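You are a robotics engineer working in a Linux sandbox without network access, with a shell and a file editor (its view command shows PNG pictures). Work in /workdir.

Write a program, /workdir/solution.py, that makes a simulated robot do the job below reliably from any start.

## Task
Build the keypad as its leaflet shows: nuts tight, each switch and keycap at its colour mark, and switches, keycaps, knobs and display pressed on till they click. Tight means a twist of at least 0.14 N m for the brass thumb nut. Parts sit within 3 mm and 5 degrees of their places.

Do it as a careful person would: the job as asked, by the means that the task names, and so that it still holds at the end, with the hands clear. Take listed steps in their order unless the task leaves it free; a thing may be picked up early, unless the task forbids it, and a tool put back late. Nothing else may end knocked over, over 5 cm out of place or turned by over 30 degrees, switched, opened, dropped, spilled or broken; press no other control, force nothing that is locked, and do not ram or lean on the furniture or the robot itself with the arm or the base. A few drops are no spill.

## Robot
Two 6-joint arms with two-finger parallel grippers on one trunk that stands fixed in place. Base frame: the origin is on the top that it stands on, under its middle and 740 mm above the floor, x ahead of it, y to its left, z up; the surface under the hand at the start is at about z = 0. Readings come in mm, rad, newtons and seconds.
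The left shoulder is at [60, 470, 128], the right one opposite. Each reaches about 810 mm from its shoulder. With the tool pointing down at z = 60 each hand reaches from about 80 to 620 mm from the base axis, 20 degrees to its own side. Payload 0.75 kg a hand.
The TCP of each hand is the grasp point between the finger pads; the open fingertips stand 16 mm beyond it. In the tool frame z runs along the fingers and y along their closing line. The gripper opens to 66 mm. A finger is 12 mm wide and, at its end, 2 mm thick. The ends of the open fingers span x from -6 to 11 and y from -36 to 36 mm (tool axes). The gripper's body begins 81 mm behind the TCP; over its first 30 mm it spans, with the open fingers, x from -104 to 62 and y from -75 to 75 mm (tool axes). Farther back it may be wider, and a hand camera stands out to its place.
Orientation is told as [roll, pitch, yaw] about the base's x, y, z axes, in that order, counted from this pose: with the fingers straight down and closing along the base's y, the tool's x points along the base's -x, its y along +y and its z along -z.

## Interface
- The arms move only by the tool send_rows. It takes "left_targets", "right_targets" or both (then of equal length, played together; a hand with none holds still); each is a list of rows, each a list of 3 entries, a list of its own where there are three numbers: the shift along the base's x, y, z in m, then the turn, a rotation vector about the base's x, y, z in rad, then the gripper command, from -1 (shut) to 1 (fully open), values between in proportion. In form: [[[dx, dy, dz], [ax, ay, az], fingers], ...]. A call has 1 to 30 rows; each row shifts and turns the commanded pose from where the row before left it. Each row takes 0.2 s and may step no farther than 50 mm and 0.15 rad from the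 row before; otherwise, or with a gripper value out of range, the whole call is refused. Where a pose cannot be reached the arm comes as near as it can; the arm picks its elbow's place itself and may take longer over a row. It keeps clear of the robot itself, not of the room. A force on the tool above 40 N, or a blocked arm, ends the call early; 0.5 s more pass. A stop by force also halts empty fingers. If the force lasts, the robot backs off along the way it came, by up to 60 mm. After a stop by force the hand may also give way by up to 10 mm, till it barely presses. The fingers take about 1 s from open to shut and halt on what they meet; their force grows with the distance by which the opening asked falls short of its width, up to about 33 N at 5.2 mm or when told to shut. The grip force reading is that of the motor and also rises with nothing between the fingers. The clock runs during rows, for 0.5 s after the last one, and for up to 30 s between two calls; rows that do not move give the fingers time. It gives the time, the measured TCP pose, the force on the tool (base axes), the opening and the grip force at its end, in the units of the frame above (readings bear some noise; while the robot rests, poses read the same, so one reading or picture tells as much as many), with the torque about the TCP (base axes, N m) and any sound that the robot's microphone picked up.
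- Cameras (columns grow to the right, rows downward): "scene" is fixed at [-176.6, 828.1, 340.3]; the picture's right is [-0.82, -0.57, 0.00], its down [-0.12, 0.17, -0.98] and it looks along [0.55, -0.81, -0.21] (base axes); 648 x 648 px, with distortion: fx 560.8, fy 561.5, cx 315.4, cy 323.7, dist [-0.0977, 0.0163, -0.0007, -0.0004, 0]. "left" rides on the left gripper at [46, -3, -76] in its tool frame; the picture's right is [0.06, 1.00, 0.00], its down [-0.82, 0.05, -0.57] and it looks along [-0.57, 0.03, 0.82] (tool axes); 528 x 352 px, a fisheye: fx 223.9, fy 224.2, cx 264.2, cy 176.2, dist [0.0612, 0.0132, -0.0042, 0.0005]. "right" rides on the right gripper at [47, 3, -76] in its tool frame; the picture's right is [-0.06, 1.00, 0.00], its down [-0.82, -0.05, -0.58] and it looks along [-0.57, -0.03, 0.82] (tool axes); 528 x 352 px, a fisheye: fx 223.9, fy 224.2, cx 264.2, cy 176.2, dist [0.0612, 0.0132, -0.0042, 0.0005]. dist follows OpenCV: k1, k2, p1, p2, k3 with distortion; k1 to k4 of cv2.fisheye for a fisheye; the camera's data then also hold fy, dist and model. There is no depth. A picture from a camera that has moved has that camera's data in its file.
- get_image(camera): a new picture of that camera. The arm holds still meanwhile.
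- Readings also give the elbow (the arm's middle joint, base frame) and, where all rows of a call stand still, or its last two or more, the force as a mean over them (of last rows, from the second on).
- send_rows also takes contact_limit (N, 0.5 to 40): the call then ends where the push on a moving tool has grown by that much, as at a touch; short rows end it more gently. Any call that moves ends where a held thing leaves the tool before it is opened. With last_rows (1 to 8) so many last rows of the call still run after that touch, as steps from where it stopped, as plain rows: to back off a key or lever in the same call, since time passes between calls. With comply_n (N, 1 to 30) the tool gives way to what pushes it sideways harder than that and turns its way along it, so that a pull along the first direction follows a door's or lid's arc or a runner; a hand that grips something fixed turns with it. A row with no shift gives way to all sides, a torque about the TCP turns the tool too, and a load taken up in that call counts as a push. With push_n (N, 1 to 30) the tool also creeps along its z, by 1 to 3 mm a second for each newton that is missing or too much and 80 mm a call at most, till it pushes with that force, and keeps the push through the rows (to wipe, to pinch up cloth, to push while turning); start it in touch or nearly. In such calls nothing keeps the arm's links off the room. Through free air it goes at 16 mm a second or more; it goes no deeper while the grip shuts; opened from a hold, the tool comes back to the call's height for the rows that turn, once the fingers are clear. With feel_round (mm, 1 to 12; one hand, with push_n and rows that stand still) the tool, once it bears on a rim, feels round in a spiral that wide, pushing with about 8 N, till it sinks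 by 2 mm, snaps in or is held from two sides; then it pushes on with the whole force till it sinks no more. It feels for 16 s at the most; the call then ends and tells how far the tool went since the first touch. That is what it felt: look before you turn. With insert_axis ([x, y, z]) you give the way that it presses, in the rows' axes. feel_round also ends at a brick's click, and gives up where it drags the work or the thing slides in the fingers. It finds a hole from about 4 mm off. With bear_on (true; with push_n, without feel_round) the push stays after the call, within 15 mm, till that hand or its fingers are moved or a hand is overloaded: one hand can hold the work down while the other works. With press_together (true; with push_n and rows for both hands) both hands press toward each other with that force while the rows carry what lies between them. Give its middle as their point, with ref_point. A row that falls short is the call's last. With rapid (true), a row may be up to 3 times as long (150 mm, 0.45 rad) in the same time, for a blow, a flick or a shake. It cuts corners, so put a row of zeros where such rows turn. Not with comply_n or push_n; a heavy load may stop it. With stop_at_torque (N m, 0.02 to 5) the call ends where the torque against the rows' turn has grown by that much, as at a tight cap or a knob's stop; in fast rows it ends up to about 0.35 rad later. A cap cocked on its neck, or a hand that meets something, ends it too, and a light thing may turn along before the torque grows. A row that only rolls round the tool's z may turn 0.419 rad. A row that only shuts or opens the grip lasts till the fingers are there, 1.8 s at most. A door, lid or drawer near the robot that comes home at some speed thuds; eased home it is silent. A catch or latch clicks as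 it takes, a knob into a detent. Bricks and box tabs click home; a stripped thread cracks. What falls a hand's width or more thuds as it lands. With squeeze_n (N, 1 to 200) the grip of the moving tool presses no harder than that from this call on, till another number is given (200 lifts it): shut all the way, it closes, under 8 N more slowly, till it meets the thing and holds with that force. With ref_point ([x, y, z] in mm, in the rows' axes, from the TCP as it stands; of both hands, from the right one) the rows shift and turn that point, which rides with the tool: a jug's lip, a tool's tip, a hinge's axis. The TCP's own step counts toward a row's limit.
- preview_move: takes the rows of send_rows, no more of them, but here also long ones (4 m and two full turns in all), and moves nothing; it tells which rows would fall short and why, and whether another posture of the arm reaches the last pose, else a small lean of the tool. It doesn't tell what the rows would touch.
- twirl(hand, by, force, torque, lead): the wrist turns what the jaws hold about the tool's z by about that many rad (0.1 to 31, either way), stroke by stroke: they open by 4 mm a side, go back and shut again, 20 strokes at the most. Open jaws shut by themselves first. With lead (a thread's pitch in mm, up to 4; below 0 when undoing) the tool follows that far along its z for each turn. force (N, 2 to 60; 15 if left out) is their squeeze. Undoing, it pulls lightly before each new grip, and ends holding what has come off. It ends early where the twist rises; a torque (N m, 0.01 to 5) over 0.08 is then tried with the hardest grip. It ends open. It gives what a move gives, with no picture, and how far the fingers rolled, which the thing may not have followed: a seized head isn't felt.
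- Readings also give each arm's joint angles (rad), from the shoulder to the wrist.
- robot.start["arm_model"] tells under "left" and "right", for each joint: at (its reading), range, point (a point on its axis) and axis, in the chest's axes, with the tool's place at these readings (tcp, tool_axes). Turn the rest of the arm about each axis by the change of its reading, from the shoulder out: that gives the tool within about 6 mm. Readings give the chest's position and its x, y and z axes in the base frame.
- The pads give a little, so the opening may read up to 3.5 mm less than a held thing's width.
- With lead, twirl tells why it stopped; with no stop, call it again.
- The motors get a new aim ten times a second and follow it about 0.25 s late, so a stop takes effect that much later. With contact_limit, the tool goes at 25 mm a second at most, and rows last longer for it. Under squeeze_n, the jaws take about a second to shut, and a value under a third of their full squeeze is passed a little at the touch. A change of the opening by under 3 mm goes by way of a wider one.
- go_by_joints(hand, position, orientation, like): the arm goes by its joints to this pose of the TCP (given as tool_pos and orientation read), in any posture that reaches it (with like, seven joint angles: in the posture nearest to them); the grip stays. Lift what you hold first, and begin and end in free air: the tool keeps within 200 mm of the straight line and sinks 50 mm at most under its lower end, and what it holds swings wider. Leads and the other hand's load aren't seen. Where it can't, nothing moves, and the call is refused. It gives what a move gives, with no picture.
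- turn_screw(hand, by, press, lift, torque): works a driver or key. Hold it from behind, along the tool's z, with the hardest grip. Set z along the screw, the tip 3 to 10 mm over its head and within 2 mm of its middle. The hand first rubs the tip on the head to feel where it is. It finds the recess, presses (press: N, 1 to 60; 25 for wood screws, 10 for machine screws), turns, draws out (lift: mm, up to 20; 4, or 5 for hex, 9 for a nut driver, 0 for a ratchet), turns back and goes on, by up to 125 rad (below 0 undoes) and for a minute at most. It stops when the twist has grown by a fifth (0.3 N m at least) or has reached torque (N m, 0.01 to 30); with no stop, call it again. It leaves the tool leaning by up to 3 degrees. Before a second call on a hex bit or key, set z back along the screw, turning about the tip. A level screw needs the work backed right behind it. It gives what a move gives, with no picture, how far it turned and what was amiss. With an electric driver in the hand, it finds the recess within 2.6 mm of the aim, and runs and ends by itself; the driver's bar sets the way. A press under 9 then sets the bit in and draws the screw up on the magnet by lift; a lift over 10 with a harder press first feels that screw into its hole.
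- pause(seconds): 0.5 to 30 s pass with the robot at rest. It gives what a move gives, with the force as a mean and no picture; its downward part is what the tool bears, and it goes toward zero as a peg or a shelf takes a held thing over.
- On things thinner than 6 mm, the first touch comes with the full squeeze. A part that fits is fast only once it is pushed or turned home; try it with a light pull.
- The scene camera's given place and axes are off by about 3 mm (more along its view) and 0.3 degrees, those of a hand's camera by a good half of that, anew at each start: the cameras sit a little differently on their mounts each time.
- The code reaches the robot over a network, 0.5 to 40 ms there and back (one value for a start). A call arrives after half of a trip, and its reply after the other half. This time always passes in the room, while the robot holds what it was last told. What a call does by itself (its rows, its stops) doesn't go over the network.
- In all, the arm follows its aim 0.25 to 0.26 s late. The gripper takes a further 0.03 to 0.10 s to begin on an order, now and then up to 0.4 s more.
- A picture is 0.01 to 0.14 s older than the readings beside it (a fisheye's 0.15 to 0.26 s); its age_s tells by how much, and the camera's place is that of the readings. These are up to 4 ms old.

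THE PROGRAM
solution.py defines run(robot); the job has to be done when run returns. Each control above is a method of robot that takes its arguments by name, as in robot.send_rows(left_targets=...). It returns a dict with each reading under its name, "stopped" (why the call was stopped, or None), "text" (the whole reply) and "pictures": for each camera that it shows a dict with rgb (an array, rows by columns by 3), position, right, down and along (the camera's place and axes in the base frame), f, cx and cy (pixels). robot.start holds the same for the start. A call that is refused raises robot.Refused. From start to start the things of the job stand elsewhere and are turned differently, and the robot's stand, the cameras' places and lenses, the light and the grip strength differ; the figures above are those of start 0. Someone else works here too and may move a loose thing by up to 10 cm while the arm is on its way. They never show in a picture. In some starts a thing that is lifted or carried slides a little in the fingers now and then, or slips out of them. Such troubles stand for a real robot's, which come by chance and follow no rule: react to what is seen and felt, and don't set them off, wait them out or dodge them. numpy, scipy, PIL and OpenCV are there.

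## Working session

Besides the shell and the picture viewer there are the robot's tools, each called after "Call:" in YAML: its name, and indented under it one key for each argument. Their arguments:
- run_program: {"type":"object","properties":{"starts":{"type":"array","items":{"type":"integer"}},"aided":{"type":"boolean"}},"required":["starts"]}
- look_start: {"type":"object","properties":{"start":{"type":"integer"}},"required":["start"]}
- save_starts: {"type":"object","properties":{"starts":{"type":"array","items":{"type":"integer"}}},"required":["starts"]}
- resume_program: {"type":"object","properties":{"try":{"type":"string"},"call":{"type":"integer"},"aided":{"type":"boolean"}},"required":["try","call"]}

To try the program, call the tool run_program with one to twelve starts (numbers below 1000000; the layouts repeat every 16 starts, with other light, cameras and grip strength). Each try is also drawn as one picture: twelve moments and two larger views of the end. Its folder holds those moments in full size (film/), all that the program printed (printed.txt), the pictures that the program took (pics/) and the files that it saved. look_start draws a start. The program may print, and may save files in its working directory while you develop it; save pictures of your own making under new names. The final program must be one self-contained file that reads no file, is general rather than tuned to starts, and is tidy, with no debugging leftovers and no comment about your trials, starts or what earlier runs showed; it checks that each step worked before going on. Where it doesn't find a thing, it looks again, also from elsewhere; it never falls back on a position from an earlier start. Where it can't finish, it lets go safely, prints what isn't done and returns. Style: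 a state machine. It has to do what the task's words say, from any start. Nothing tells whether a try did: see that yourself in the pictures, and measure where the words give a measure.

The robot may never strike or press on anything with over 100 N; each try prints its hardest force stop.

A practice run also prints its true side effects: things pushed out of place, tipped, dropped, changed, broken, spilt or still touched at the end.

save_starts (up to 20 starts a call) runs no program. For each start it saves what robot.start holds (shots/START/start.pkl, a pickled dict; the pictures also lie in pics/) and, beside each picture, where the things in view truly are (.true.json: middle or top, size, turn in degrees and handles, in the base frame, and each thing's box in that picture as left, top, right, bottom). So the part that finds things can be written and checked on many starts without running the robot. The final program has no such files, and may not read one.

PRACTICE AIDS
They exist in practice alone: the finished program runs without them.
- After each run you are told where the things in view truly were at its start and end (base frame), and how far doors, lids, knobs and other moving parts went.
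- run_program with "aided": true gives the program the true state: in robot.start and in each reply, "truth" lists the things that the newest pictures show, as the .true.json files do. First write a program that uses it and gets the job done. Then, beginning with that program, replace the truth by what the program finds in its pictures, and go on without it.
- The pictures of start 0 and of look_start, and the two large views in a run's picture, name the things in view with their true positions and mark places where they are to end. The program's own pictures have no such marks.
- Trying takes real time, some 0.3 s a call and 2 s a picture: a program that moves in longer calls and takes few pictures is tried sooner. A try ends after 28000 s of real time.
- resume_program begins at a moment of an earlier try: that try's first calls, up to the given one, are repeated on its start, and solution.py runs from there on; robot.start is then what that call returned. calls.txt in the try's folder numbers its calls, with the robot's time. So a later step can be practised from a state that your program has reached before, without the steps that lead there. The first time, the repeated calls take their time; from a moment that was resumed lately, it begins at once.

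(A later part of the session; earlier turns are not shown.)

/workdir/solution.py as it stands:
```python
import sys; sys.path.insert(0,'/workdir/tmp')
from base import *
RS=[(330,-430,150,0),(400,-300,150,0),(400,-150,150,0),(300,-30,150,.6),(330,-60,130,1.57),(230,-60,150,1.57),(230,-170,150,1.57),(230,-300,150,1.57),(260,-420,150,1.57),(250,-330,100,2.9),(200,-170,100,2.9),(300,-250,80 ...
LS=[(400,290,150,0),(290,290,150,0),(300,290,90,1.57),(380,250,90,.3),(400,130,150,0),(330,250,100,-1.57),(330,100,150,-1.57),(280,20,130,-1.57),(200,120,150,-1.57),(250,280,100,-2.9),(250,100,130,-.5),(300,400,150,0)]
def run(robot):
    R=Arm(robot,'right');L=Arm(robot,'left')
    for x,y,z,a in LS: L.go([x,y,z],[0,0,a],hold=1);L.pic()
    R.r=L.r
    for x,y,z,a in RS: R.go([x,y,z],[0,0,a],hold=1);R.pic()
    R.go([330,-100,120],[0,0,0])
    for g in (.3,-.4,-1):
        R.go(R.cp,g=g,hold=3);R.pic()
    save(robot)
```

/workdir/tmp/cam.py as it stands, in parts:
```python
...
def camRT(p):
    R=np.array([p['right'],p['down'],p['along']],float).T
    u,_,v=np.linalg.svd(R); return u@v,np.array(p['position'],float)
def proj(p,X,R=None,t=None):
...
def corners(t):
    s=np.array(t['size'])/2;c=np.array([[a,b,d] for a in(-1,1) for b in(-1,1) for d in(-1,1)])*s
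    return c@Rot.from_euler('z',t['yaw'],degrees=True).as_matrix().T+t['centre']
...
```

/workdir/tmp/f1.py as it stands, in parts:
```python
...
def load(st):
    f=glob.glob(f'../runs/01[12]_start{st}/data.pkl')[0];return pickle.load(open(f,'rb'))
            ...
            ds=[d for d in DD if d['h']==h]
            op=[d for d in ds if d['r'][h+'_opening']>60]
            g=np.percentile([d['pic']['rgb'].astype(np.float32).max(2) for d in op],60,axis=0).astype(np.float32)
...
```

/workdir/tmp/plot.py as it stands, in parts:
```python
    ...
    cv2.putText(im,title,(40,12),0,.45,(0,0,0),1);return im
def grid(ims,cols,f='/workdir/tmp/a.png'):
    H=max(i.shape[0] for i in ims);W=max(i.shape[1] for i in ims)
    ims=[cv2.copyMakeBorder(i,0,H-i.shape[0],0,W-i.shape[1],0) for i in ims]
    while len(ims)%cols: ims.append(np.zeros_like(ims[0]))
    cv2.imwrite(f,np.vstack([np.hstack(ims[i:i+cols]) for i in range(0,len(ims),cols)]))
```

```bash
mkdir -p /workdir/src; cd /workdir
cat > src/a_base.py <<'EOF'
"""Builds the keypad: boards onto the case, nuts, switches, keycaps, display and knobs.

Lengths are in mm, angles in rad, poses are 4 x 4 matrices. A part's own frame has its origin in
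the middle of its underside, x along the key row (red to yellow) and y toward the orange rim.
"""
import itertools

import cv2
import numpy as np
from scipy.spatial.transform import Rotation

cv2.setNumThreads(1)


# ---------------------------------------------------------------- poses

def pose(at=(0, 0, 0), turn=(0, 0, 0)):
    """The pose with this origin and this rotation vector."""
    result = np.eye(4)
    result[:3, :3] = cv2.Rodrigues(np.array(turn, float))[0]
    result[:3, 3] = at
    return result


def level(at, yaw=0.0):
    return pose(at, (0, 0, yaw))


def hand_down(at, yaw=0.0):
    """The tool pose with the fingers straight down."""
    return level(at, yaw) @ np.diag([-1.0, 1.0, -1.0, 1.0])


def inverse(frame):
    return np.linalg.inv(frame)


def apply(frame, points):
    return np.asarray(points, float) @ frame[:3, :3].T + frame[:3, 3]


def turn_of(frame):
    return Rotation.from_matrix(frame[:3, :3]).as_rotvec()


def yaw_of(frame):
    return np.arctan2(frame[1, 0], frame[0, 0])


def tilt_of(frame):
    return np.arccos(np.clip(frame[2, 2], -1, 1))


def wrap(angle, period=2 * np.pi):
    return (angle + period / 2) % period - period / 2


def nudged(frame, step):
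    """The frame shifted by step[:3] and turned about its own origin by step[3:], in outer axes."""
    result = pose(turn=step[3:]) @ frame
    result[:3, 3] = frame[:3, 3] + step[:3]
    return result


def step_to(start, goal):
    """The step that nudges start into goal."""
    return np.r_[goal[:3, 3] - start[:3, 3], turn_of(goal @ inverse(start))]


def unit(vectors):
    return vectors / (np.linalg.norm(vectors, axis=-1, keepdims=True) + 1e-12)


def jacobian(function, values, steps):
    """The function's value and its slopes by finite differences."""
    here = function(values)
    columns = [(function(values + step * axis) - here) / step for step, axis in zip(steps, np.eye(len(values)))]
    return here, np.array(columns).T


def robust_step(slopes, errors, scale, offsets, spreads):
    """A Gauss-Newton step under a Cauchy loss, with a Gaussian prior that pulls the offsets to zero."""
    weighted = slopes.T / (scale ** 2 + errors ** 2)
    prior = 1 / np.asarray(spreads, float) ** 2
    return -np.linalg.solve(weighted @ slopes + np.diag(prior), weighted @ errors + prior * offsets)


# ---------------------------------------------------------------- arm geometry

SHOULDERS = {"left": np.array([60.0, 470.0, 128.0]), "right": np.array([60.0, -470.0, 128.0])}
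LINKS = [((0, 0, 0), 2), ((0, 0, 0), 1), ((59.55, 0, 300), 1), ((0, 0, 300), 2), ((0, 0, 0), 1), ((0, 0, 0), 2)]
WRIST_TO_TCP = 199.8
MOUNTS = {"left": pose((46.5, -2.8, -76.48), np.radians([-28.10, -26.45, 83.61])),
          "right": pose((46.42, 2.8, -76.28), np.radians([-26.89, -28.56, 90.22]))}


def chain(side, joints):
    """The tool's pose, and the axis and place of each joint."""
    frame, axes, places = pose(SHOULDERS[side]), [], []
    for angle, (offset, axis) in zip(joints, LINKS):
        frame = frame @ pose(offset, angle * np.eye(3)[axis])
        axes.append(frame[:3, axis])
        places.append(frame[:3, 3])
    return frame @ pose((0, 0, WRIST_TO_TCP)), np.array(axes), np.array(places)


def joints_for(side, tool):
    """The joint angles of a tool pose with the elbow up, or None out of reach."""
    wrist = tool[:3, 3] - WRIST_TO_TCP * tool[:3, 2] - SHOULDERS[side]
    upper, lower, crook = np.hypot(59.55, 300), 300.0, np.arctan2(59.55, 300)
    span = np.linalg.norm(wrist)
    if not 60 < span < upper + lower:
        return None
    bend = np.arccos((span ** 2 - upper ** 2 - lower ** 2) / (2 * upper * lower))
    lean = np.arccos(wrist[2] / span) - np.arctan2(lower * np.sin(bend), upper + lower * np.cos(bend))
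    swing = np.arctan2(wrist[1], wrist[0])
    rest = (inverse(level((0, 0, 0), swing) @ pose(turn=(0, lean + bend, 0))) @ tool)[:3, :3]
    return np.array([swing, lean - crook, bend + crook, np.arctan2(rest[1, 2], rest[0, 2]),
                     np.arccos(np.clip(rest[2, 2], -1, 1)), np.arctan2(rest[2, 1], -rest[2, 0])])


class Calibration:
    """How an arm's true pose differs from its readings, and where its camera truly sits."""

    # Joint offsets, sag of shoulder and elbow, lean and height of the stand.
    SPREADS = np.array([0.02, 0.02, 0.02, 0.05, 0.05, 0.05, 0.008, 0.008, 0.004, 0.004, 1.0])

    def __init__(self, side):
        self.side = side
        self.values = np.zeros(len(self.SPREADS))
        self.mount = MOUNTS[side]

    def true_pose(self, joints, values=None):
        values = self.values if values is None else values
        forearm = np.sin(joints[1] + joints[2])
        sag = [0, values[6] * (np.sin(joints[1] + 0.2) + 0.6 * forearm - 1), values[7] * (forearm - 0.8), 0, 0, 0]
        shoulder = SHOULDERS[self.side]
        stand = pose(shoulder + (0, 0, values[10]), (values[8], values[9], 0)) @ pose(-shoulder)
        return stand @ chain(self.side, joints + values[:6] + sag)[0]

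    def to_true(self, read):
        return self.true_pose(joints_for(self.side, read))

    def to_read(self, true):
        """The pose that the readings show when the tool is truly here, or None out of reach."""
        read = true
        for _ in range(6):
            joints = joints_for(self.side, read)
            if joints is None:
                return None
            read = read @ inverse(self.true_pose(joints)) @ true
        return read
EOF
cat > src/b_view.py <<'EOF'


# ---------------------------------------------------------------- pictures

FINGERTIP = 16.2      # how far the fingertips stand beyond the TCP
FINGER_MIDDLE = 3.5   # the tool x of the middle of the fingertips
# The outline of the +y finger as its camera sees it, y counted from the pad.
FINGER_OUTLINE = np.array([(13.67, 13.44, -10), (8.46, 2, 16.16), (8.46, 0, 16.16), (-1.35, 0, 16.16),
                           (-23.81, 6.31, -45)])
FINGER_ROOT = np.array([(-25, 5, -62), (-30, 6, -80), (-30, 70, -80), (20, 70, -50), (20, 40, -35), (17.5, 14, -33),
                        (17.5, 22, -29)])
MAT_GREY = 140.0


def sample(image, pixels):
    pixels = np.atleast_2d(pixels).astype(np.float32)
    grid = pixels if pixels.ndim == 3 else pixels[None]
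    values = cv2.remap(image, grid, None, cv2.INTER_LINEAR, borderMode=cv2.BORDER_REPLICATE)
    return values if pixels.ndim == 3 else values[0]


def trace(corners, step=4.0, margin=0.0):
    """Points along a line through the corners, and the line's direction at each."""
    points, directions = [], []
    for start, end in zip(corners[:-1], corners[1:]):
        length = np.linalg.norm(end - start)
        if length > 2 * margin:
            along = np.linspace(margin, length - margin, max(2, int(length / step)))
            points.append(start + np.outer(along / length, end - start))
            directions.append(np.tile((end - start) / length, (len(along), 1)))
    return np.vstack(points), np.vstack(directions)


def find_edges(score, pixels, normals, reach):
    """For each pixel: how far along its normal the score falls most steeply, and by how much."""
    steps = np.arange(-reach - 1.5, reach + 1.51, 0.5)
    profile = sample(score, pixels[:, None] + normals[:, None] * steps[None, :, None])
    fall, steps = profile[:, :-4] - profile[:, 4:], steps[2:-2]
    best = 1 + np.argmax((fall * (1 - 0.3 * (steps / reach) ** 2))[:, 1:-1], axis=1)
    before, peak, after = (fall[np.arange(len(pixels)), best + k] for k in (-1, 0, 1))
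    shift = np.clip(0.5 * (before - after) / np.minimum(before - 2 * peak + after, -1e-6), -1, 1)
    return steps[best] + 0.5 * shift, peak


class View:
    """A picture of a hand camera, with the arm's joints and opening at that moment."""

    def __init__(self, picture, calibration, opening, gains=(1, 1, 1)):
        self.calibration, self.opening = calibration, opening
        self.raw = np.asarray(picture["rgb"], np.uint8)
        self.focal = np.array([picture["f"], picture["fy"]])
        self.centre = np.array([picture["cx"], picture["cy"]])
        self.bend = np.array(picture["dist"][:4], float)
        camera = pose(picture["position"])
        camera[:3, :3] = Rotation.from_matrix(np.array([picture[k] for k in ("right", "down", "along")]).T).as_matrix()
        self.joints = joints_for(calibration.side, camera @ inverse(MOUNTS[calibration.side]))
        self.refresh(gains)

    def refresh(self, gains):
        """Takes over the white balance and the calibration as it now stands."""
        self.rgb = self.raw * np.asarray(gains, np.float32)
        self.tool = self.calibration.true_pose(self.joints)
        self.camera = self.tool @ self.calibration.mount
        self.free = self._free_pixels()

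    def _free_pixels(self):
        """1 where the picture shows the room, 0 on the fingers and outside the lens."""
        free = np.zeros(self.raw.shape[:2], np.uint8)
        cv2.circle(free, tuple(int(c) for c in self.centre), 250, 1, -1)
        free[[0, 1, -2, -1]] = 0
        outline = np.vstack([FINGER_OUTLINE, FINGER_ROOT, FINGER_OUTLINE[:1]])
        fingers = np.zeros_like(free)
        for sign in (1, -1):
            points = trace((outline + (0, self.opening / 2, 0)) * (1, sign, 1))[0]
            pixels = self.project(points, self.calibration.mount)
            cv2.fillPoly(fingers, [np.round(pixels * 8).astype(np.int32)], 1, shift=3)
        return (free & (1 - cv2.dilate(fingers, np.ones((3, 3), np.uint8)))).astype(np.float32)

    def _bent(self, angle):
        return angle * (1 + angle ** 2 * np.polyval(self.bend[::-1], angle ** 2))

    def project(self, points, camera=None):
        camera = self.camera if camera is None else camera
        local = (points - camera[:3, 3]) @ camera[:3, :3]
        aside = np.hypot(local[..., 0], local[..., 1]) + 1e-9
        stretch = self._bent(np.minimum(np.arctan2(aside, local[..., 2]), 1.6)) / aside
        return self.centre + self.focal * local[..., :2] * stretch[..., None]

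    def rays(self, pixels):
        """The direction of each pixel in the camera's own axes."""
        flat = (np.asarray(pixels, float) - self.centre) / self.focal
        radius = np.linalg.norm(flat, axis=-1, keepdims=True) + 1e-9
        angles = np.linspace(0, 1.5, 300)
        angle = np.interp(radius, self._bent(angles), angles)
        return np.concatenate([flat / radius * np.sin(angle), np.cos(angle)], axis=-1)

    def on_plane(self, rays, height, camera=None):
        """Where rays of this camera meet a level plane."""
        camera = self.camera if camera is None else camera
        rays = rays @ camera[:3, :3].T
        return camera[:3, 3] + rays * ((height - camera[2, 3]) / np.minimum(rays[..., 2], -0.05))[..., None]

    def shows(self, pixels):
        return sample(self.free, pixels) > 0.99

    def edge_normals(self, points, directions, camera=None):
        """The pixels of points on edges, and unit normals toward the right of each edge's run."""
        pixels = self.project(points, camera)
        run = unit(self.project(points + 0.1 * directions, camera) - pixels)
        return pixels, np.c_[-run[:, 1], run[:, 0]]


def fit_mount(calibration, views):
    """Finds where the camera truly sits on the hand from the outline of the open fingers."""
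    view = views[0]
    darkness = -np.percentile([v.raw.max(axis=2) for v in views], 60, axis=0).astype(np.float32)
    opening = np.mean([v.opening for v in views])
    points, directions = trace(FINGER_OUTLINE + (0, opening / 2, 0), step=1.5, margin=2.5)
    points, directions = np.vstack([points, points * (1, -1, 1)]), np.vstack([directions, directions * (-1, 1, -1)])
    nominal, shift = MOUNTS[calibration.side], np.zeros(6)
    for reach in (12, 12, 8, 5, 3, 2, 2):
        pixels, normals = view.edge_normals(points, directions, nudged(nominal, shift))
        offsets, strength = find_edges(darkness, pixels, normals, reach)
        found = pixels + normals * offsets[:, None]

        def errors(values):
            return np.sum((view.project(points, nudged(nominal, values)) - found) * normals, axis=1)[strength > 15]

        here, slopes = jacobian(errors, shift, [0.01] * 3 + [1e-4] * 3)
        shift = shift + robust_step(slopes, here, reach / 3, shift, [1.7] * 3 + [0.002] * 3)
    calibration.mount = nudged(nominal, shift)


def ground_grid(low, high, height, step):
    """A grid of points on a level plane; rows run along x, columns along y."""
    xs, ys = np.meshgrid(np.arange(low[0], high[0], step), np.arange(low[1], high[1], step), indexing="ij")
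    return np.stack([xs, ys, np.full_like(xs, height, dtype=float)], axis=-1)


def white_balance(views):
    """The gains that turn the mat a neutral grey."""
    points, colours = ground_grid((260, -380), (440, 380), 8, 6.0).reshape(-1, 3), []
    for view in views:
        pixels = view.project(points[np.linalg.norm(points - view.camera[:3, 3], axis=1) < 300])
        if len(pixels):
            colours.append(sample(view.raw, pixels)[view.shows(pixels)])
    return MAT_GREY / np.median(np.vstack(colours), axis=0)
EOF
cat > tmp/dev.py <<'EOF'
import glob,pickle,sys,time,os
import numpy as np
np.set_printoptions(precision=2,suppress=True,linewidth=200)
for _f in sorted(glob.glob('/workdir/src/[a-y]_*.py')): exec(compile(open(_f).read(),_f,'exec'))
def survey_data(st):
    f=glob.glob(f'/workdir/runs/01[12]_start{st}/data.pkl')[0];return pickle.load(open(f,'rb'))
def survey_views(st,h):
    D=survey_data(st);c=Calibration(h)
    V=[View(d['pic'],c,d['r'][h+'_opening']) for d in D['data'] if d['h']==h]
    op=[v for v in V if v.opening>60];fit_mount(c,op);g=white_balance(op)
    for v in V: v.refresh(g)
    T={}
    for t in D['start']['truth']+sum([d['truth'] for d in D['data']],[]):
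        n=t['name']
        if 'nut' in n: n+=str(int(t['centre'][1])//20)
        T.setdefault(n,t)
    return c,V,g,T
def show(ims,cols,f='/workdir/tmp/a.png',rgb=True):
    ims=[np.clip(i,0,255).astype(np.uint8) for i in ims];ims=[i if i.ndim==3 else np.dstack([i]*3) for i in ims]
    H=max(i.shape[0] for i in ims)+2;W=max(i.shape[1] for i in ims)+2
    ims=[cv2.copyMakeBorder(i,0,H-i.shape[0],0,W-i.shape[1],0) for i in ims]
    while len(ims)%cols: ims.append(np.zeros_like(ims[0]))
    cv2.imwrite(f,np.vstack([np.hstack(ims[i:i+cols]) for i in range(0,len(ims),cols)])[...,::-1])
def label(im,t,c=(255,255,0),at=(2,11)):
    im=np.ascontiguousarray(np.clip(im,0,255).astype(np.uint8));cv2.putText(im,str(t),at,0,.4,c,1);return im
EOF
cd tmp; cat > t1.py <<'EOF'
from dev import *
Dm=pickle.load(open('mounts.pkl','rb'))
for st in(0,5,14):
  for h in('left','right'):
    t=time.time();c,V,g,T=survey_views(st,h);print(st,h,step_to(MOUNTS[h],c.mount)[:3],Dm[st,h][:3],g,time.time()-t)
print(np.abs(step_to(chain(h,V[0].joints)[0],V[0].tool)).max(),V[0].joints,survey_data(14)['data'][12]['r']['right_joint angles'])
show([v.rgb*(0.6+0.4*v.free[...,None])+[60,0,0]*(1-v.free[...,None]) for v in [V[2]]+V[-3:]],2)
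EOF
python3 t1.py
```

```text
0 left [-0.38 -1.03  1.69] [-0.17 -0.9   1.12] [0.94 0.96 0.96] 0.4134988784790039
0 right [ 1.07  0.37 -0.05] [ 1.04  0.38 -0.01] [1.02 0.99 0.99] 0.5429644584655762
5 left [-3.62  2.67  1.96] [-3.5  2.7  1.6] [1.06 1.07 1.08] 0.3348240852355957
5 right [ 0.75  0.45 -2.47] [ 0.88  0.43 -2.7 ] [1.01 1.01 1.01] 0.44118356704711914
14 left [0.4  1.33 0.56] [0.41 1.42 0.5 ] [0.89 0.86 0.85] 0.3634514808654785
14 right [ 2.44 -1.11 -3.84] [ 2.2  -1.12 -3.27] [0.83 0.84 0.86] 0.4471864700317383
5.209030812544009e-19 [ 0.15 -0.25  2.1   0.01  1.29  0.15] [0.15, -0.253, 0.0, 2.1, 0.005, 1.29, 0.15]
```

View /workdir/tmp/a.png

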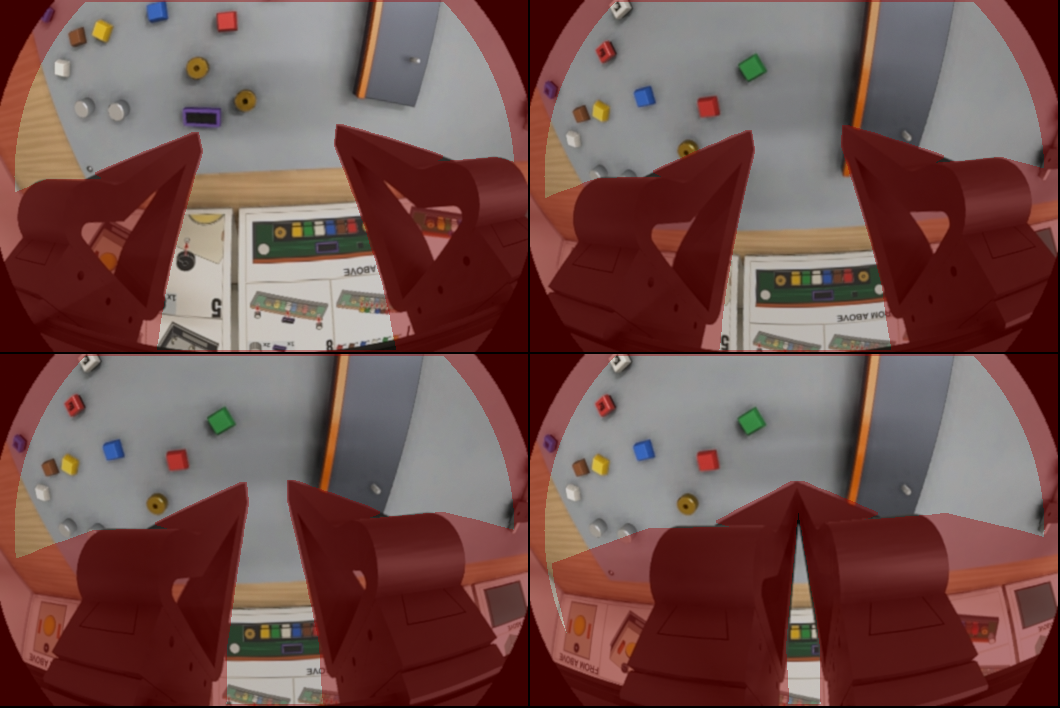

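```bash
cd /workdir; python3 - <<'EOF'
s=open('src/b_view.py').read()
s=s.replace("""(20, 70, -50), (20, 40, -35), (17.5, 14, -33),
                        (17.5, 22, -29)])""","""(21, 70, -50), (20.5, 40, -35), (19, 14, -33),
                        (18, 18, -22)])""")
open('src/b_view.py','w').write(s)
EOF
cat > src/c_align.py <<'EOF'


# ---------------------------------------------------------------- first calibration from coloured outlines

# Hue range in degrees and least saturation of the strong colours.
HUES = {"red": (350, 372, 0.5), "pink": (320, 350, 0.4), "orange": (14, 35, 0.72), "yellow": (39, 60, 0.68),
        "green": (95, 165, 0.35), "blue": (200, 240, 0.5), "purple": (250, 290, 0.35)}
BENCH = np.array([(-20, -600), (525, 450)])


def colour_mask(rgb, name):
    hue, saturation, value = cv2.split(cv2.cvtColor(rgb.astype(np.float32), cv2.COLOR_RGB2HSV))
    low, high, least = HUES[name]
    return (((hue - low) % 360 < high - low) & (saturation > least) & (value > 35)).astype(np.uint8)


def on_bench(points):
    return np.all((points[..., :2] > BENCH[0]) & (points[..., :2] < BENCH[1]), axis=-1)


def near_camera(view, points, ratio=1.25):
    """Whether points are seen from steeply enough above."""
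    away = points - view.camera[:3, 3]
    return np.hypot(away[..., 0], away[..., 1]) < -ratio * away[..., 2]


def align_views(calibration, views, heights):
    """Fits the calibration so that the outlines of coloured things fall together in all the views.

    heights gives, for each colour to be used, the height of its things and how unsure that is."""
    distances, outlines = [], []
    for view in views:
        distances.append([])
        rays, colours = [], []
        for index, (name, (height, _)) in enumerate(heights.items()):
            mask = cv2.morphologyEx(colour_mask(view.rgb, name), cv2.MORPH_OPEN, np.ones((2, 2), np.uint8))
            contours = [c for c in cv2.findContours(mask, cv2.RETR_EXTERNAL, cv2.CHAIN_APPROX_NONE)[0] if len(c) > 20]
            mask = cv2.drawContours(np.zeros_like(mask), contours, -1, 1, -1)
            inner = cv2.erode(mask, np.ones((3, 3), np.uint8))
            distances[-1].append(np.minimum(cv2.distanceTransform(1 - mask, cv2.DIST_L2, 5), 200)
                                 - cv2.distanceTransform(inner, cv2.DIST_L2, 5))
            for contour in contours:
                pixels = contour[::max(5, len(contour) // 30), 0]
                pixels = pixels[sample(cv2.blur(view.free, (5, 5)), pixels) > 0.99] if len(pixels) else pixels
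                points = view.on_plane(view.rays(pixels), height)
                rays.extend(view.rays(pixels[near_camera(view, points) & on_bench(points)]))
                colours.extend([index] * (len(rays) - len(colours)))
        outlines.append((np.reshape(rays, (-1, 3)), np.array(colours, int)))
    owner = np.concatenate([np.full(len(colours), i) for i, (_, colours) in enumerate(outlines)])
    colour = np.concatenate([colours for _, colours in outlines])
    levels, doubts = np.array(list(heights.values()), float).T
    count = len(calibration.values)
    spreads = np.r_[calibration.SPREADS, doubts]

    def scene(values):
        cameras = [calibration.true_pose(view.joints, values[:count]) @ calibration.mount for view in views]
        points = [view.on_plane(rays, (levels + values[count:])[colours], camera)
                  for view, camera, (rays, colours) in zip(views, cameras, outlines)]
        return cameras, np.vstack(points)

    values = np.r_[calibration.values, np.zeros(len(levels))]
    for scale in (16, 16, 12, 12, 8, 8, 6, 4, 4, 3, 2, 2, 1.5, 1.5, 1.5, 1.5):
        cameras, points = scene(values)
        pairs = []
        for i, view in enumerate(views):
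            pixels = view.project(points, cameras[i])
            usable = (owner != i) & view.shows(pixels) & near_camera(view, points)
            pairs += [(i, k, np.flatnonzero(usable & (colour == k))) for k in range(len(levels))]
        pairs = [pair for pair in pairs if len(pair[2])]
        chosen = [(i, k, index, views[i].project(points[index], cameras[i])) for i, k, index in pairs]
        gaps = np.concatenate([sample(distances[i][k], at) for i, k, _, at in chosen])
        uphill = np.vstack([np.array([sample(distances[i][k], at + d) - sample(distances[i][k], at - d)
                                      for d in np.eye(2)]).T / 2 for i, k, _, at in chosen])

        def along(trial):
            trial_cameras, trial_points = scene(trial)
            moved = np.vstack([views[i].project(trial_points[index], trial_cameras[i]) for i, _, index in pairs])
            return np.sum(moved * uphill, axis=1)

        slopes = jacobian(along, values, spreads / 100)[1]
        close = np.abs(gaps) < 4 * scale
        values = values + 1.3 * robust_step(slopes[close], gaps[close], scale, values, spreads / 4)
    calibration.values = values[:count]
    return np.mean(np.abs(gaps) < 2)
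EOF
cd tmp; cat >> dev.py <<'EOF'
HH={'left':{'pink':(22,.5),'orange':(22,2),'green':(16,8)},'right':{'red':(13,3),'yellow':(13,2),'green':(13,3),'blue':(13,3),'orange':(22,2),'purple':(12,3)}}
def mosaic(V,lo,hi,z,step=1.0):
    G=ground_grid(lo,hi,z,step);S=[]
    for v in V:
        uv=v.project(G);im=sample(v.rgb,uv);im[~(v.shows(uv)&near_camera(v,G))]=np.nan;S.append(im)
    import warnings
    with warnings.catch_warnings():
        warnings.simplefilter('ignore');return np.nan_to_num(np.nanmean(S,0))
EOF
cat > t2.py <<'EOF'
from dev import *
out={};ims=[]
for st in range(16):
  for h in('left','right'):
    t=time.time();c,V,g,T=survey_views(st,h);V=[v for v in V if v.opening>60];q=align_views(c,V,HH[h]);print(st,h,round(q,2),np.degrees(c.values[:10]),c.values[10].round(1),round(time.time()-t,1));out[st,h]=c.values
    for v in V:v.refresh(g)
    if st in(0,3,14,7): ims.append(mosaic(V,(0,-560 if h=='right' else -160),(540,100 if h=='right' else 500),14 if h=='right' else 22,1.5))
pickle.dump(out,open('cal1.pkl','wb'));show(ims,4)
EOF
python3 t2.py
```

```text
0 left 0.86 [-0.   -0.25 -0.03 -1.89  1.13 -2.55  0.41  0.3  -0.04  0.01] -0.2 3.1
0 right 0.74 [-0.   -0.13  0.23 -0.03  0.82 -5.7   0.4  -0.08 -0.09  0.02] -0.0 5.4
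1 left 0.68 [-0.    0.3  -0.45  0.05  0.23  0.17  0.61  0.04 -0.02  0.03] 0.1 3.3
1 right 0.76 [ 0.    0.27 -1.43  4.64 -0.74 -3.51  0.26 -0.19  0.07  0.11] -0.4 6.4
2 left 0.67 [ 0.    0.45 -0.7   2.61  2.32 -2.41  0.57  0.07  0.02  0.04] 0.0 3.3
2 right 0.75 [ 0.   -0.3   0.36  0.03  1.48  0.81  0.48 -0.41  0.11 -0.05] -0.5 7.3
3 left 0.62 [ 0.    0.23 -0.52 -1.33  1.05 -0.18  0.07  0.03 -0.01  0.04] -0.0 3.9
3 right 0.68 [ 0.   -0.64  0.28  1.51 -0.01 -2.4   0.24 -0.18  0.03  0.03] -0.5 7.6
4 left 0.59 [ 0.    0.17 -0.35 -1.19  0.91  1.3   0.74  0.11 -0.01 -0.01] 0.0 3.6
4 right 0.72 [-0.   -0.2   0.23 -2.8   0.89 -2.81  0.24 -0.38 -0.02 -0.04] -0.2 9.1
5 left 0.75 [ 0.    0.57 -1.3  -2.05  0.73 -0.71  0.39  0.24 -0.03  0.08] -0.2 3.2
5 right 0.76 [ 0.   -0.81  0.88  2.81 -0.42  2.24  0.47 -0.29 -0.01 -0.12] -0.1 7.4
6 left 0.75 [ 0.    0.42 -0.53  1.91  0.83 -0.6   0.44  0.27 -0.02  0.03] -0.1 5.1
6 right 0.74 [-0.   -0.13 -0.36 -1.55 -0.17 -5.11  0.3  -0.12 -0.09  0.02] -0.2 8.2
7 left 0.82 [-0.    0.18 -0.33  2.45  1.36 -0.47  0.3   0.3  -0.11  0.08] -0.5 3.2
7 right 0.7 [ 0.    0.13 -0.11 -0.92 -2.42  1.78  0.15 -0.58 -0.01  0.13] 0.5 7.7
8 left 0.49 [-0.    0.2   0.27  3.13  0.09 -3.7   0.23  0.09 -0.    0.01] 0.0 4.2
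8 right 0.64 [ 0.   -0.15 -0.04  0.81  1.5  -0.05  0.56 -0.08  0.1   0.11] -0.2 7.1
9 left 0.66 [-0.    0.41 -0.34  3.08  3.22 -3.89  0.66  0.03 -0.04  0.02] 0.1 4.4
9 right 0.76 [ 0.   -0.11 -0.83 -1.28 -0.79 -1.23  0.11  0.1   0.05  0.17] -0.9 8.7
10 left 0.76 [-0.   -0.04 -0.32 -3.68 -0.08 -1.21  0.32  0.21 -0.11  0.09] -0.2 3.5
10 right 0.82 [ 0.   -0.57 -0.3   1.7   0.8   0.58  0.21  0.44  0.02  0.05] -1.0 9.6
11 left 0.6 [ 0.    0.29 -0.11  2.93 -2.16  0.26  0.7   0.08  0.05 -0.01] 0.1 3.2
11 right 0.81 [ 0.    0.   -0.53  1.4   0.46 -1.01  0.28  0.09 -0.05  0.12] -0.2 7.3
12 left 0.71 [-0.    0.27 -0.66  0.65  0.39 -1.17  0.33 -0.08 -0.02  0.01] 0.1 4.2
12 right 0.75 [-0.   -0.11 -0.61 -1.52  1.69 -0.37  0.32 -0.02 -0.08 -0.01] -0.7 8.8
13 left 0.65 [ 0.    0.14  0.06  1.7   0.02 -1.72  0.75  0.23  0.02  0.  ] 0.0 3.8
13 right 0.76 [ 0.    0.42 -1.1  -0.34 -0.81 -0.27 -0.13 -0.54 -0.12  0.12] 0.1 9.6
14 left 0.67 [-0.    0.21 -0.41  2.6   1.71 -1.48  0.22 -0.14 -0.04  0.05] 0.1 3.3
14 right 0.68 [ 0.    0.55 -0.78  1.03  1.7  -0.31  0.34 -0.21  0.01  0.07] -0.3 7.0
15 left 0.75 [-0.   -0.1   0.15 -2.14  0.54 -0.04  0.52  0.12 -0.11  0.05] -0.1 3.3
15 right 0.73 [-0.   -0.53  0.39 -3.35 -3.01  0.09  0.41 -0.03 -0.02 -0.01] -0.8 6.8
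```

View /workdir/tmp/a.png

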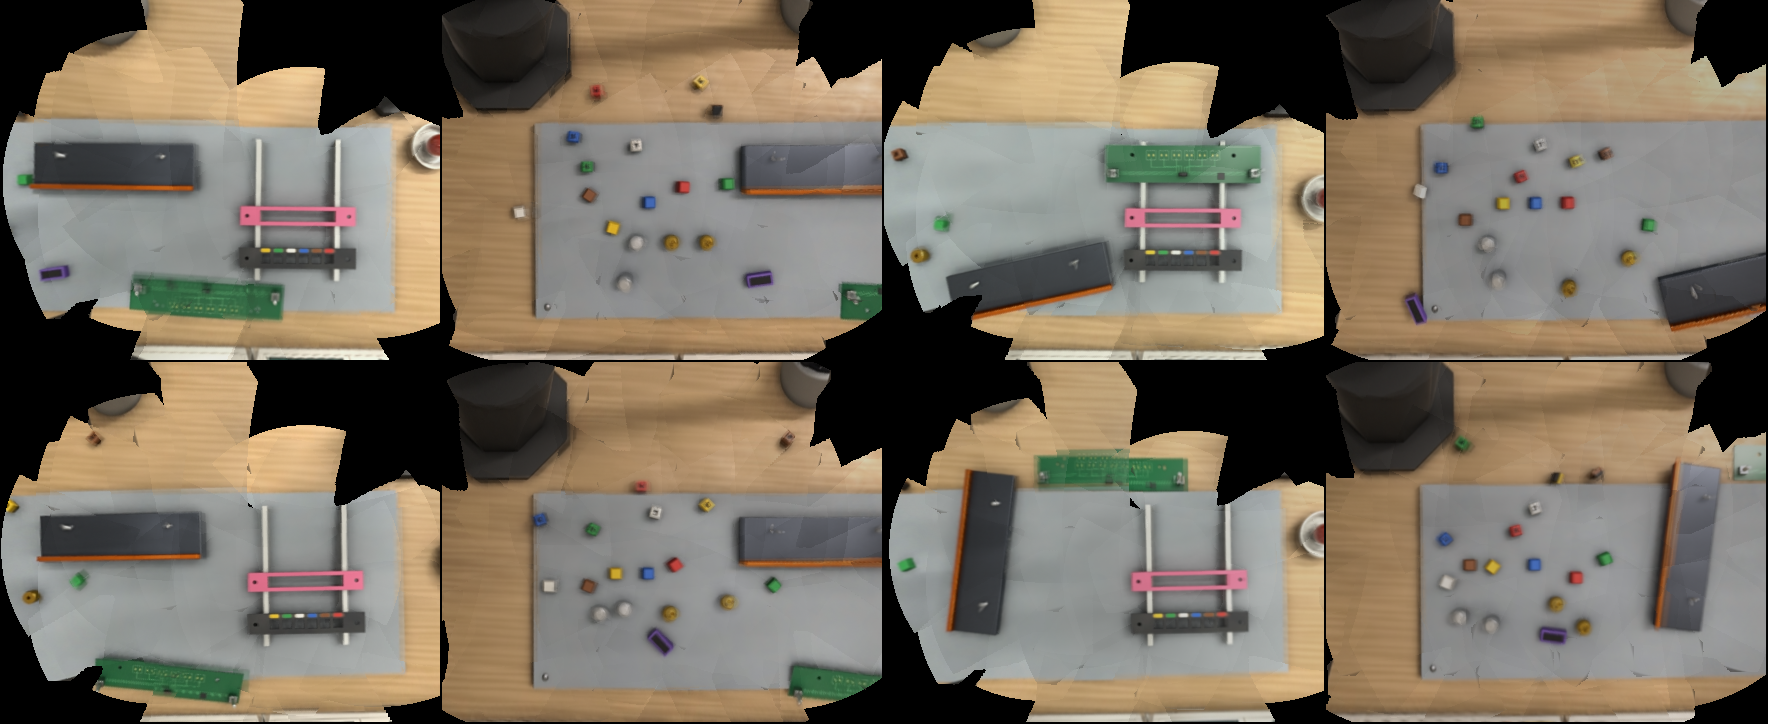

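```bash
cd /workdir
cat > src/m_arm.py <<'EOF'


# ---------------------------------------------------------------- moving an arm

FULL_OPENING = 66.0
TRAVEL_HEIGHT = 95.0


class Trouble(Exception):
    """A step did not work out."""


class Arm:
    """One arm with its camera. Goals are true poses; the calibration turns them into commands."""

    def __init__(self, robot, side):
        self.robot, self.side = robot, side
        self.calibration = Calibration(side)
        self.gains = (1, 1, 1)
        self.reply = robot.start
        self.aim = self.read_pose()
        self.gap = FULL_OPENING

    def reading(self, name):
        return np.array(self.reply[f"{self.side}_{name}"])

    def read_pose(self):
        frame = hand_down(self.reading("tool_pos"))
        frame[:3, :3] = Rotation.from_euler("xyz", self.reading("orientation")).as_matrix() @ frame[:3, :3]
        return frame

    def true_pose(self):
        return self.calibration.to_true(self.read_pose())

    def look(self):
        picture = self.robot.get_image(camera=self.side)["pictures"][self.side]
        return View(picture, self.calibration, float(self.reading("opening")), self.gains)

    def follow(self, aims, **options):
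        """Sends one row for each commanded pose. Returns why the arm stopped early, if it did."""
        fingers = float(np.clip(2 * self.gap / FULL_OPENING - 1, -1, 1))
        for first in range(0, len(aims), 30):
            batch = aims[first:first + 30]
            steps = [step_to(a, b) for a, b in zip([self.aim] + batch, batch)]
            rows = [[(step[:3] / 1000).tolist(), step[3:].tolist(), fingers] for step in steps]
            self.reply = self.robot.send_rows(**{f"{self.side}_targets": rows}, **options)
            if self.reply["stopped"]:
                self.aim = self.read_pose()
                return self.reply["stopped"]
            self.aim = batch[-1]
        return None

    def shift(self, step, pace=20.0, rest=0, **options):
        """Shifts (and turns) the commanded pose in a straight line, at pace mm a row."""
        step = np.r_[step, np.zeros(6 - len(step))]
        count = int(np.ceil(max(np.linalg.norm(step[:3]) / pace, np.linalg.norm(step[3:]) / 0.12, 1)))
        aims = [nudged(self.aim, step * k / count) for k in range(1, count + 1)]
        return self.follow(aims + aims[-1:] * rest, **options)

    def swing(self, read, pace=40.0, rest=0):
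        """Moves the commanded pose along an arc about the shoulder, turning the wrist within its range."""
        shoulder, start = SHOULDERS[self.side], self.aim
        ends = [joints_for(self.side, frame) for frame in (start, read)]
        if any(joints is None for joints in ends):
            raise Trouble(f"the {self.side} arm does not reach there")
        spin = (ends[1][0] - ends[0][0]) - (ends[1][5] - ends[0][5])
        lean = turn_of(level((0, 0, 0), -spin) @ read @ inverse(start))
        polar = [np.array([np.hypot(*p[:2]), np.arctan2(p[1], p[0]), p[2]])
                 for p in (start[:3, 3] - shoulder, read[:3, 3] - shoulder)]
        change = polar[1] - polar[0]
        length = np.linalg.norm(change * (1, max(polar[0][0], polar[1][0]), 1))
        count = int(np.ceil(max(length / pace, (abs(spin) + np.linalg.norm(lean)) / 0.14, 1)))
        aims = []
        for share in np.arange(1, count + 1) / count:
            radius, bearing, height = polar[0] + share * change
            frame = level((0, 0, 0), share * spin) @ pose(turn=share * lean) @ start
            frame[:3, 3] = shoulder + (radius * np.cos(bearing), radius * np.sin(bearing), height)
            aims.append(frame)
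        stopped = self.follow(aims + aims[-1:] * rest)
        if stopped:
            raise Trouble(f"the {self.side} arm was stopped on its way: {stopped}")

    def go(self, goal, pace=40.0, rest=1):
        read = self.calibration.to_read(goal)
        if read is None:
            raise Trouble(f"the {self.side} arm does not reach there")
        self.swing(read, pace, rest)

    def set_gap(self, gap, **options):
        self.gap = gap
        self.follow([self.aim] * 2, **options)
EOF
cat > tmp/exp.py <<'EOF'
# experiment helpers: exec'd inside solution.py during development
exec(open('/workdir/tmp/dev.py').read())
LOG=open('log.txt','w');REC=[]
def log(*a): print(*a,file=LOG,flush=True)
def start_no(): return int(os.getcwd().split('start')[-1])
def calibrated(robot,st=None):
    st=start_no() if st is None else st;A={};cal=pickle.load(open('/workdir/tmp/cal1.pkl','rb'))
    for h in('left','right'):
        a=Arm(robot,h);c,V,g,T=survey_views(st,h);c.values=cal[st,h];a.calibration=c;a.gains=g;A[h]=a
    return A['left'],A['right']
def snap(a,tag=''):
    r=a.robot.get_image(camera=a.side);p=r['pictures'][a.side]
    REC.append(dict(h=a.side,pic=p,tag=tag,op=float(a.reading('opening')),truth=r.get('truth'),cal=a.calibration.values.copy(),mount=a.calibration.mount,gains=a.gains))
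    pickle.dump(REC,open('rec.pkl','wb'));a.truth={t['name']:t for t in r.get('truth') or []}
    return View(p,a.calibration,float(a.reading('opening')),a.gains)
def state(a,tag=''):
    t=a.true_pose();log(tag,'t=%.1f'%a.reply['time'],'true',t[:3,3],'aim-read',step_to(a.read_pose(),a.aim)*[1,1,1,1e3,1e3,1e3],'F',a.reading('contact_force'),'op',a.reading('opening'),a.reading('finger_force'),'stop',a.reply['stopped'])
def aimed(at,yaw,pitch,dist):
    "tool pose that looks at 'at' from pitch (>0: fingers lean forward), camera 'dist' away, target 15deg off the tool axis"
    R=level((0,0,0),yaw)@pose(turn=(0,-pitch,0))@hand_down((0,0,0))
    p=np.array([46,0,-76])+dist*np.array([-np.sin(.3),0,np.cos(.3)])
    R[:3,3]=np.array(at)-R[:3,:3]@p;return R
EOF
cat >> tmp/dev.py <<'EOF'
def rec_views(run):
    out=[]
    for d in pickle.load(open(glob.glob(f'/workdir/runs/{run}/rec.pkl')[0],'rb')):
        c=Calibration(d['h']);c.values=d['cal'];c.mount=d['mount'];v=View(d['pic'],c,d['op'],d['gains']);v.tag=d['tag'];v.truth={t['name']:t for t in d['truth'] or []};out.append(v)
    return out
def crop(v,at,r=32,s=5):
    c=v.project(np.array(at,float));g=np.stack(np.meshgrid(np.arange(-r,r,1/s),np.arange(-r,r,1/s)),-1)
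    return cv2.remap(v.rgb,(c-g).astype(np.float32),None,cv2.INTER_CUBIC)
EOF
cd tmp; cat > t3.py <<'EOF'
from dev import *
cal=pickle.load(open('cal1.pkl','rb'));ims=[]
for st in(0,5):
    c,V,g,T=survey_views(st,'right');c.values=cal[st,'right'];V=[v for v in V if v.opening>60]
    for v in V:v.refresh(g)
    im=label(mosaic(V,(0,-560),(540,100),14),st)
    for x in range(0,540,50): im=label(im,x,at=(0,x+4));im[x,::4]=(255,0,0)
    for y in range(-550,100,50): im=label(im,y,at=(y+545,535));im[::4,y+560]=(255,0,0)
    for n,t in T.items(): cv2.drawMarker(im,(int(t['centre'][1]+560),int(t['centre'][0])),(255,0,255),0,6)
    ims.append(im)
show(ims,2)
EOF
python3 t3.py
```

```text
(no output)
```

View /workdir/tmp/a.png

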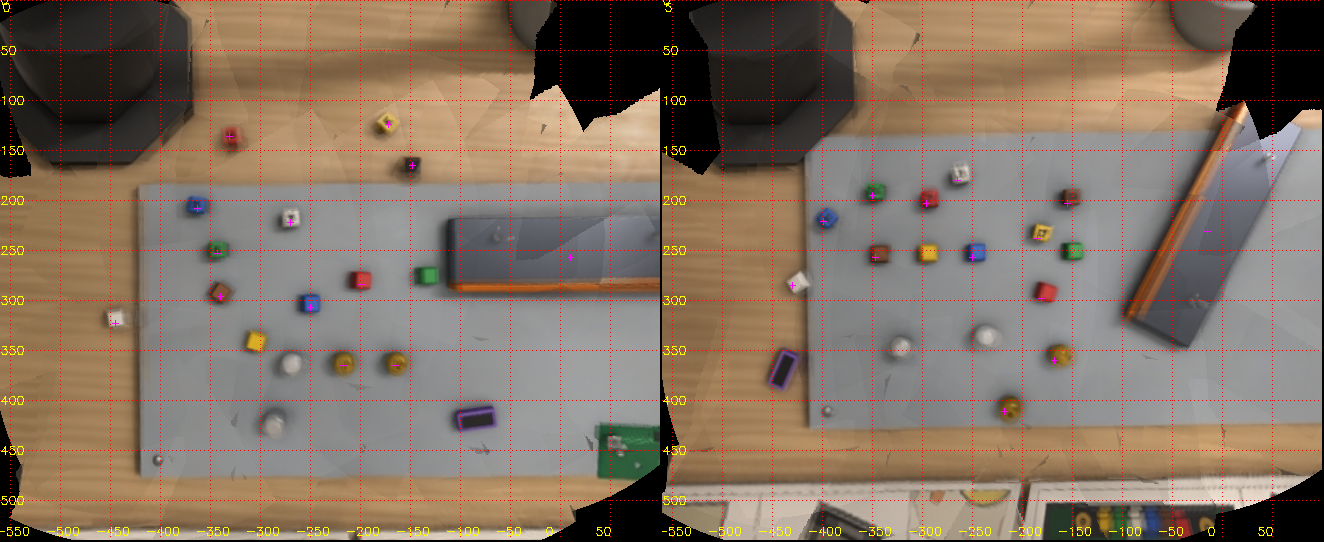

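```bash
cd /workdir; cat > solution.py <<'EOF'
exec(open('/workdir/tmp/exp.py').read())
def run(robot):
    L,R=calibrated(robot);st=start_no()
    def tour(a,name,at,views):
        for yaw,pitch,dist in views:
            try: a.go(aimed(at,yaw,pitch,dist),rest=2);snap(a,(name,at))
            except Trouble as e: log(name,e)
    std=[(0,-.2,125),(0,.6,108),(1.57,.6,108),(.8,.2,115)]
    if st==0:
        for n,at in (('green switch',(251,-343,15)),('white switch',(219,-270,15)),('brown switch',(165,-148,8)),('red cap',(281,-199,13)),('nut',(364,-163,14)),('knob',(365,-269,15)),('display',(418,-85,12))): tour(R,n,at,std)
        tour(R,'case',(257,-105,18),[(1.57,.6,115),(.8,.6,115),(2.4,.5,120)])
        R.go(hand_down((300,-330,150)))
        L.reply=R.reply
        tour(L,'case',(257,115,18),[(-1.57,.6,115),(-.8,.6,115),(-2.4,.5,120),(-1.57,-.1,140)])
        tour(L,'case',(250,86,18),[(0,.6,120),(-1.57,.3,120)])
        tour(L,'pcb',(450,255,15),[(0,.4,115),(-1.57,.6,115),(-1.57,-.1,125)])
        tour(L,'pcb',(450,153,12),[(0,.5,115),(-1.57,.6,115),(0,0,125)])
        tour(L,'plate',(392,290,22),[(0,.5,115),(0,-.2,130),(-1.57,0,125)])
    else:
        for n,at in (('green switch',(185,-349,8)),('red switch',(235,-300,15)),('white switch',(180,-230,7))): tour(R,n,at,std+[(2.6,.5,115),(-1.2,.5,115)])
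EOF
```

```text
(no output)
```

Call:
run_program:
  starts: [0,4]
  aided: true

```text
start 0: the program ran to its end; ended at 220 s after 99 calls; force stops 0; side effects: none; picture: runs/013_start0/film.png
truly, at the start (base frame, mm): keypad case middle [257.0, 10.0, 20.0], turned -90.0 degrees; keypad circuit board middle [464.0, 153.0, 17.0], turned 87.0 degrees; damper frame middle [329.0, 290.0, 22.0], turned -90.0 degrees; switch plate middle [392.0, 290.0, 21.0], turned -90.0 degrees; brass thumb nut middle [365.0, -165.0, 15.0], turned -90.0 degrees; brass thumb nut middle [365.0, -217.0, 15.0], turned -90.0 degrees; red key switch middle [136.0, -331.0, 7.0], turned -86.0 degrees; brown key switch middle [165.0, -148.0, 7.0], turned -1.0 degrees; blue key switch middle [208.0, -363.0, 15.0], turned -7.0 degrees; white key switch middle [222.0, -270.0, 15.0], turned -177.0 degrees; green key switch middle [253.0, -343.0, 15.0], turned -90.0 degrees; yellow key switch middle [124.0, -172.0, 7.0], turned -45.0 degrees; red keycap middle [284.0, -199.0, 13.0], turned 176.0 degrees; brown keycap middle [296.0, -340.0, 13.0], turned -124.0 degrees; blue keycap middle [307.0, -250.0, 13.0], turned -90.0 degrees; white keycap middle [323.0, -445.0, 5.0], turned 9.0 degrees
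truly, at the end (base frame, mm): keypad case middle [238.0, 10.0, 20.0], turned -100.0 degrees; keypad circuit board middle [464.0, 153.0, 17.0], turned 87.0 degrees; damper frame middle [329.0, 290.0, 22.0], turned -90.0 degrees; switch plate middle [392.0, 290.0, 21.0], turned -90.0 degrees; brass thumb nut middle [365.0, -165.0, 15.0], turned -90.0 degrees; brass thumb nut middle [365.0, -217.0, 15.0], turned -90.0 degrees; red key switch middle [136.0, -331.0, 7.0], turned -86.0 degrees; brown key switch middle [165.0, -148.0, 7.0], turned -1.0 degrees; blue key switch middle [208.0, -363.0, 15.0], turned -7.0 degrees; white key switch middle [222.0, -270.0, 15.0], turned -177.0 degrees; green key switch middle [253.0, -343.0, 15.0], turned -90.0 degrees; yellow key switch middle [124.0, -172.0, 7.0], turned -45.0 degrees; red keycap middle [284.0, -199.0, 13.0], turned 176.0 degrees; brown keycap middle [296.0, -340.0, 13.0], turned -124.0 degrees; blue keycap middle [307.0, -250.0, 13.0], turned -90.0 degrees; white keycap middle [323.0, -445.0, 5.0], turned 9.0 degrees

start 4: the program ran to its end; ended at 97 s after 41 calls; force stops 0; side effects: none; picture: runs/013_start4/film.png
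truly, at the start (base frame, mm): keypad case middle [288.0, 9.0, 19.0], turned -5.0 degrees; keypad circuit board middle [279.0, 287.0, 29.0], turned -92.0 degrees; damper frame middle [360.0, 284.0, 22.0], turned -92.0 degrees; switch plate middle [423.0, 282.0, 21.0], turned -92.0 degrees; brass thumb nut middle [417.0, -147.0, 15.0], turned 44.0 degrees; brass thumb nut middle [377.0, -224.0, 15.0], turned -92.0 degrees; red key switch middle [235.0, -300.0, 15.0], turned -6.0 degrees; brown key switch middle [221.0, -156.0, 15.0], turned -142.0 degrees; blue key switch middle [213.0, -400.0, 15.0], turned -20.0 degrees; white key switch middle [180.0, -230.0, 7.0], turned -12.0 degrees; green key switch middle [185.0, -349.0, 8.0], turned 97.0 degrees; yellow key switch middle [203.0, -194.0, 15.0], turned -149.0 degrees; red keycap middle [320.0, -206.0, 13.0], turned -92.0 degrees; brown keycap middle [314.0, -351.0, 13.0], turned -92.0 degrees; blue keycap middle [318.0, -254.0, 13.0], turned -92.0 degrees; white keycap middle [277.0, -382.0, 13.0], turned -102.0 degrees
truly, at the end (base frame, mm): keypad case middle [288.0, 9.0, 19.0], turned -5.0 degrees; keypad circuit board middle [279.0, 287.0, 29.0], turned -92.0 degrees; damper frame middle [360.0, 284.0, 22.0], turned -92.0 degrees; switch plate middle [423.0, 282.0, 21.0], turned -92.0 degrees; brass thumb nut middle [417.0, -147.0, 15.0], turned 44.0 degrees; brass thumb nut middle [377.0, -224.0, 15.0], turned -92.0 degrees; red key switch middle [235.0, -300.0, 15.0], turned -6.0 degrees; brown key switch middle [221.0, -156.0, 15.0], turned -142.0 degrees; blue key switch middle [213.0, -400.0, 15.0], turned -20.0 degrees; white key switch middle [180.0, -230.0, 7.0], turned -12.0 degrees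; green key switch middle [185.0, -349.0, 8.0], turned 97.0 degrees; yellow key switch middle [203.0, -194.0, 15.0], turned -149.0 degrees; red keycap middle [320.0, -206.0, 13.0], turned -92.0 degrees; brown keycap middle [314.0, -351.0, 13.0], turned -92.0 degrees; blue keycap middle [318.0, -254.0, 13.0], turned -92.0 degrees; white keycap middle [277.0, -382.0, 13.0], turned -102.0 degrees
```

```bash
cd /workdir/tmp; cat ../runs/013_start*/log.txt; cat > t4.py <<'EOF'
from dev import *
V=rec_views('013_start0')[:28]
show([label(crop(v,v.tag[1],r=44 if v.tag[0]=='display' else 30,s=2.6 if v.tag[0]=='display' else 3.8),v.tag[0]) for v in V],8)
EOF
python3 t4.py
```

```text
(no output)
```

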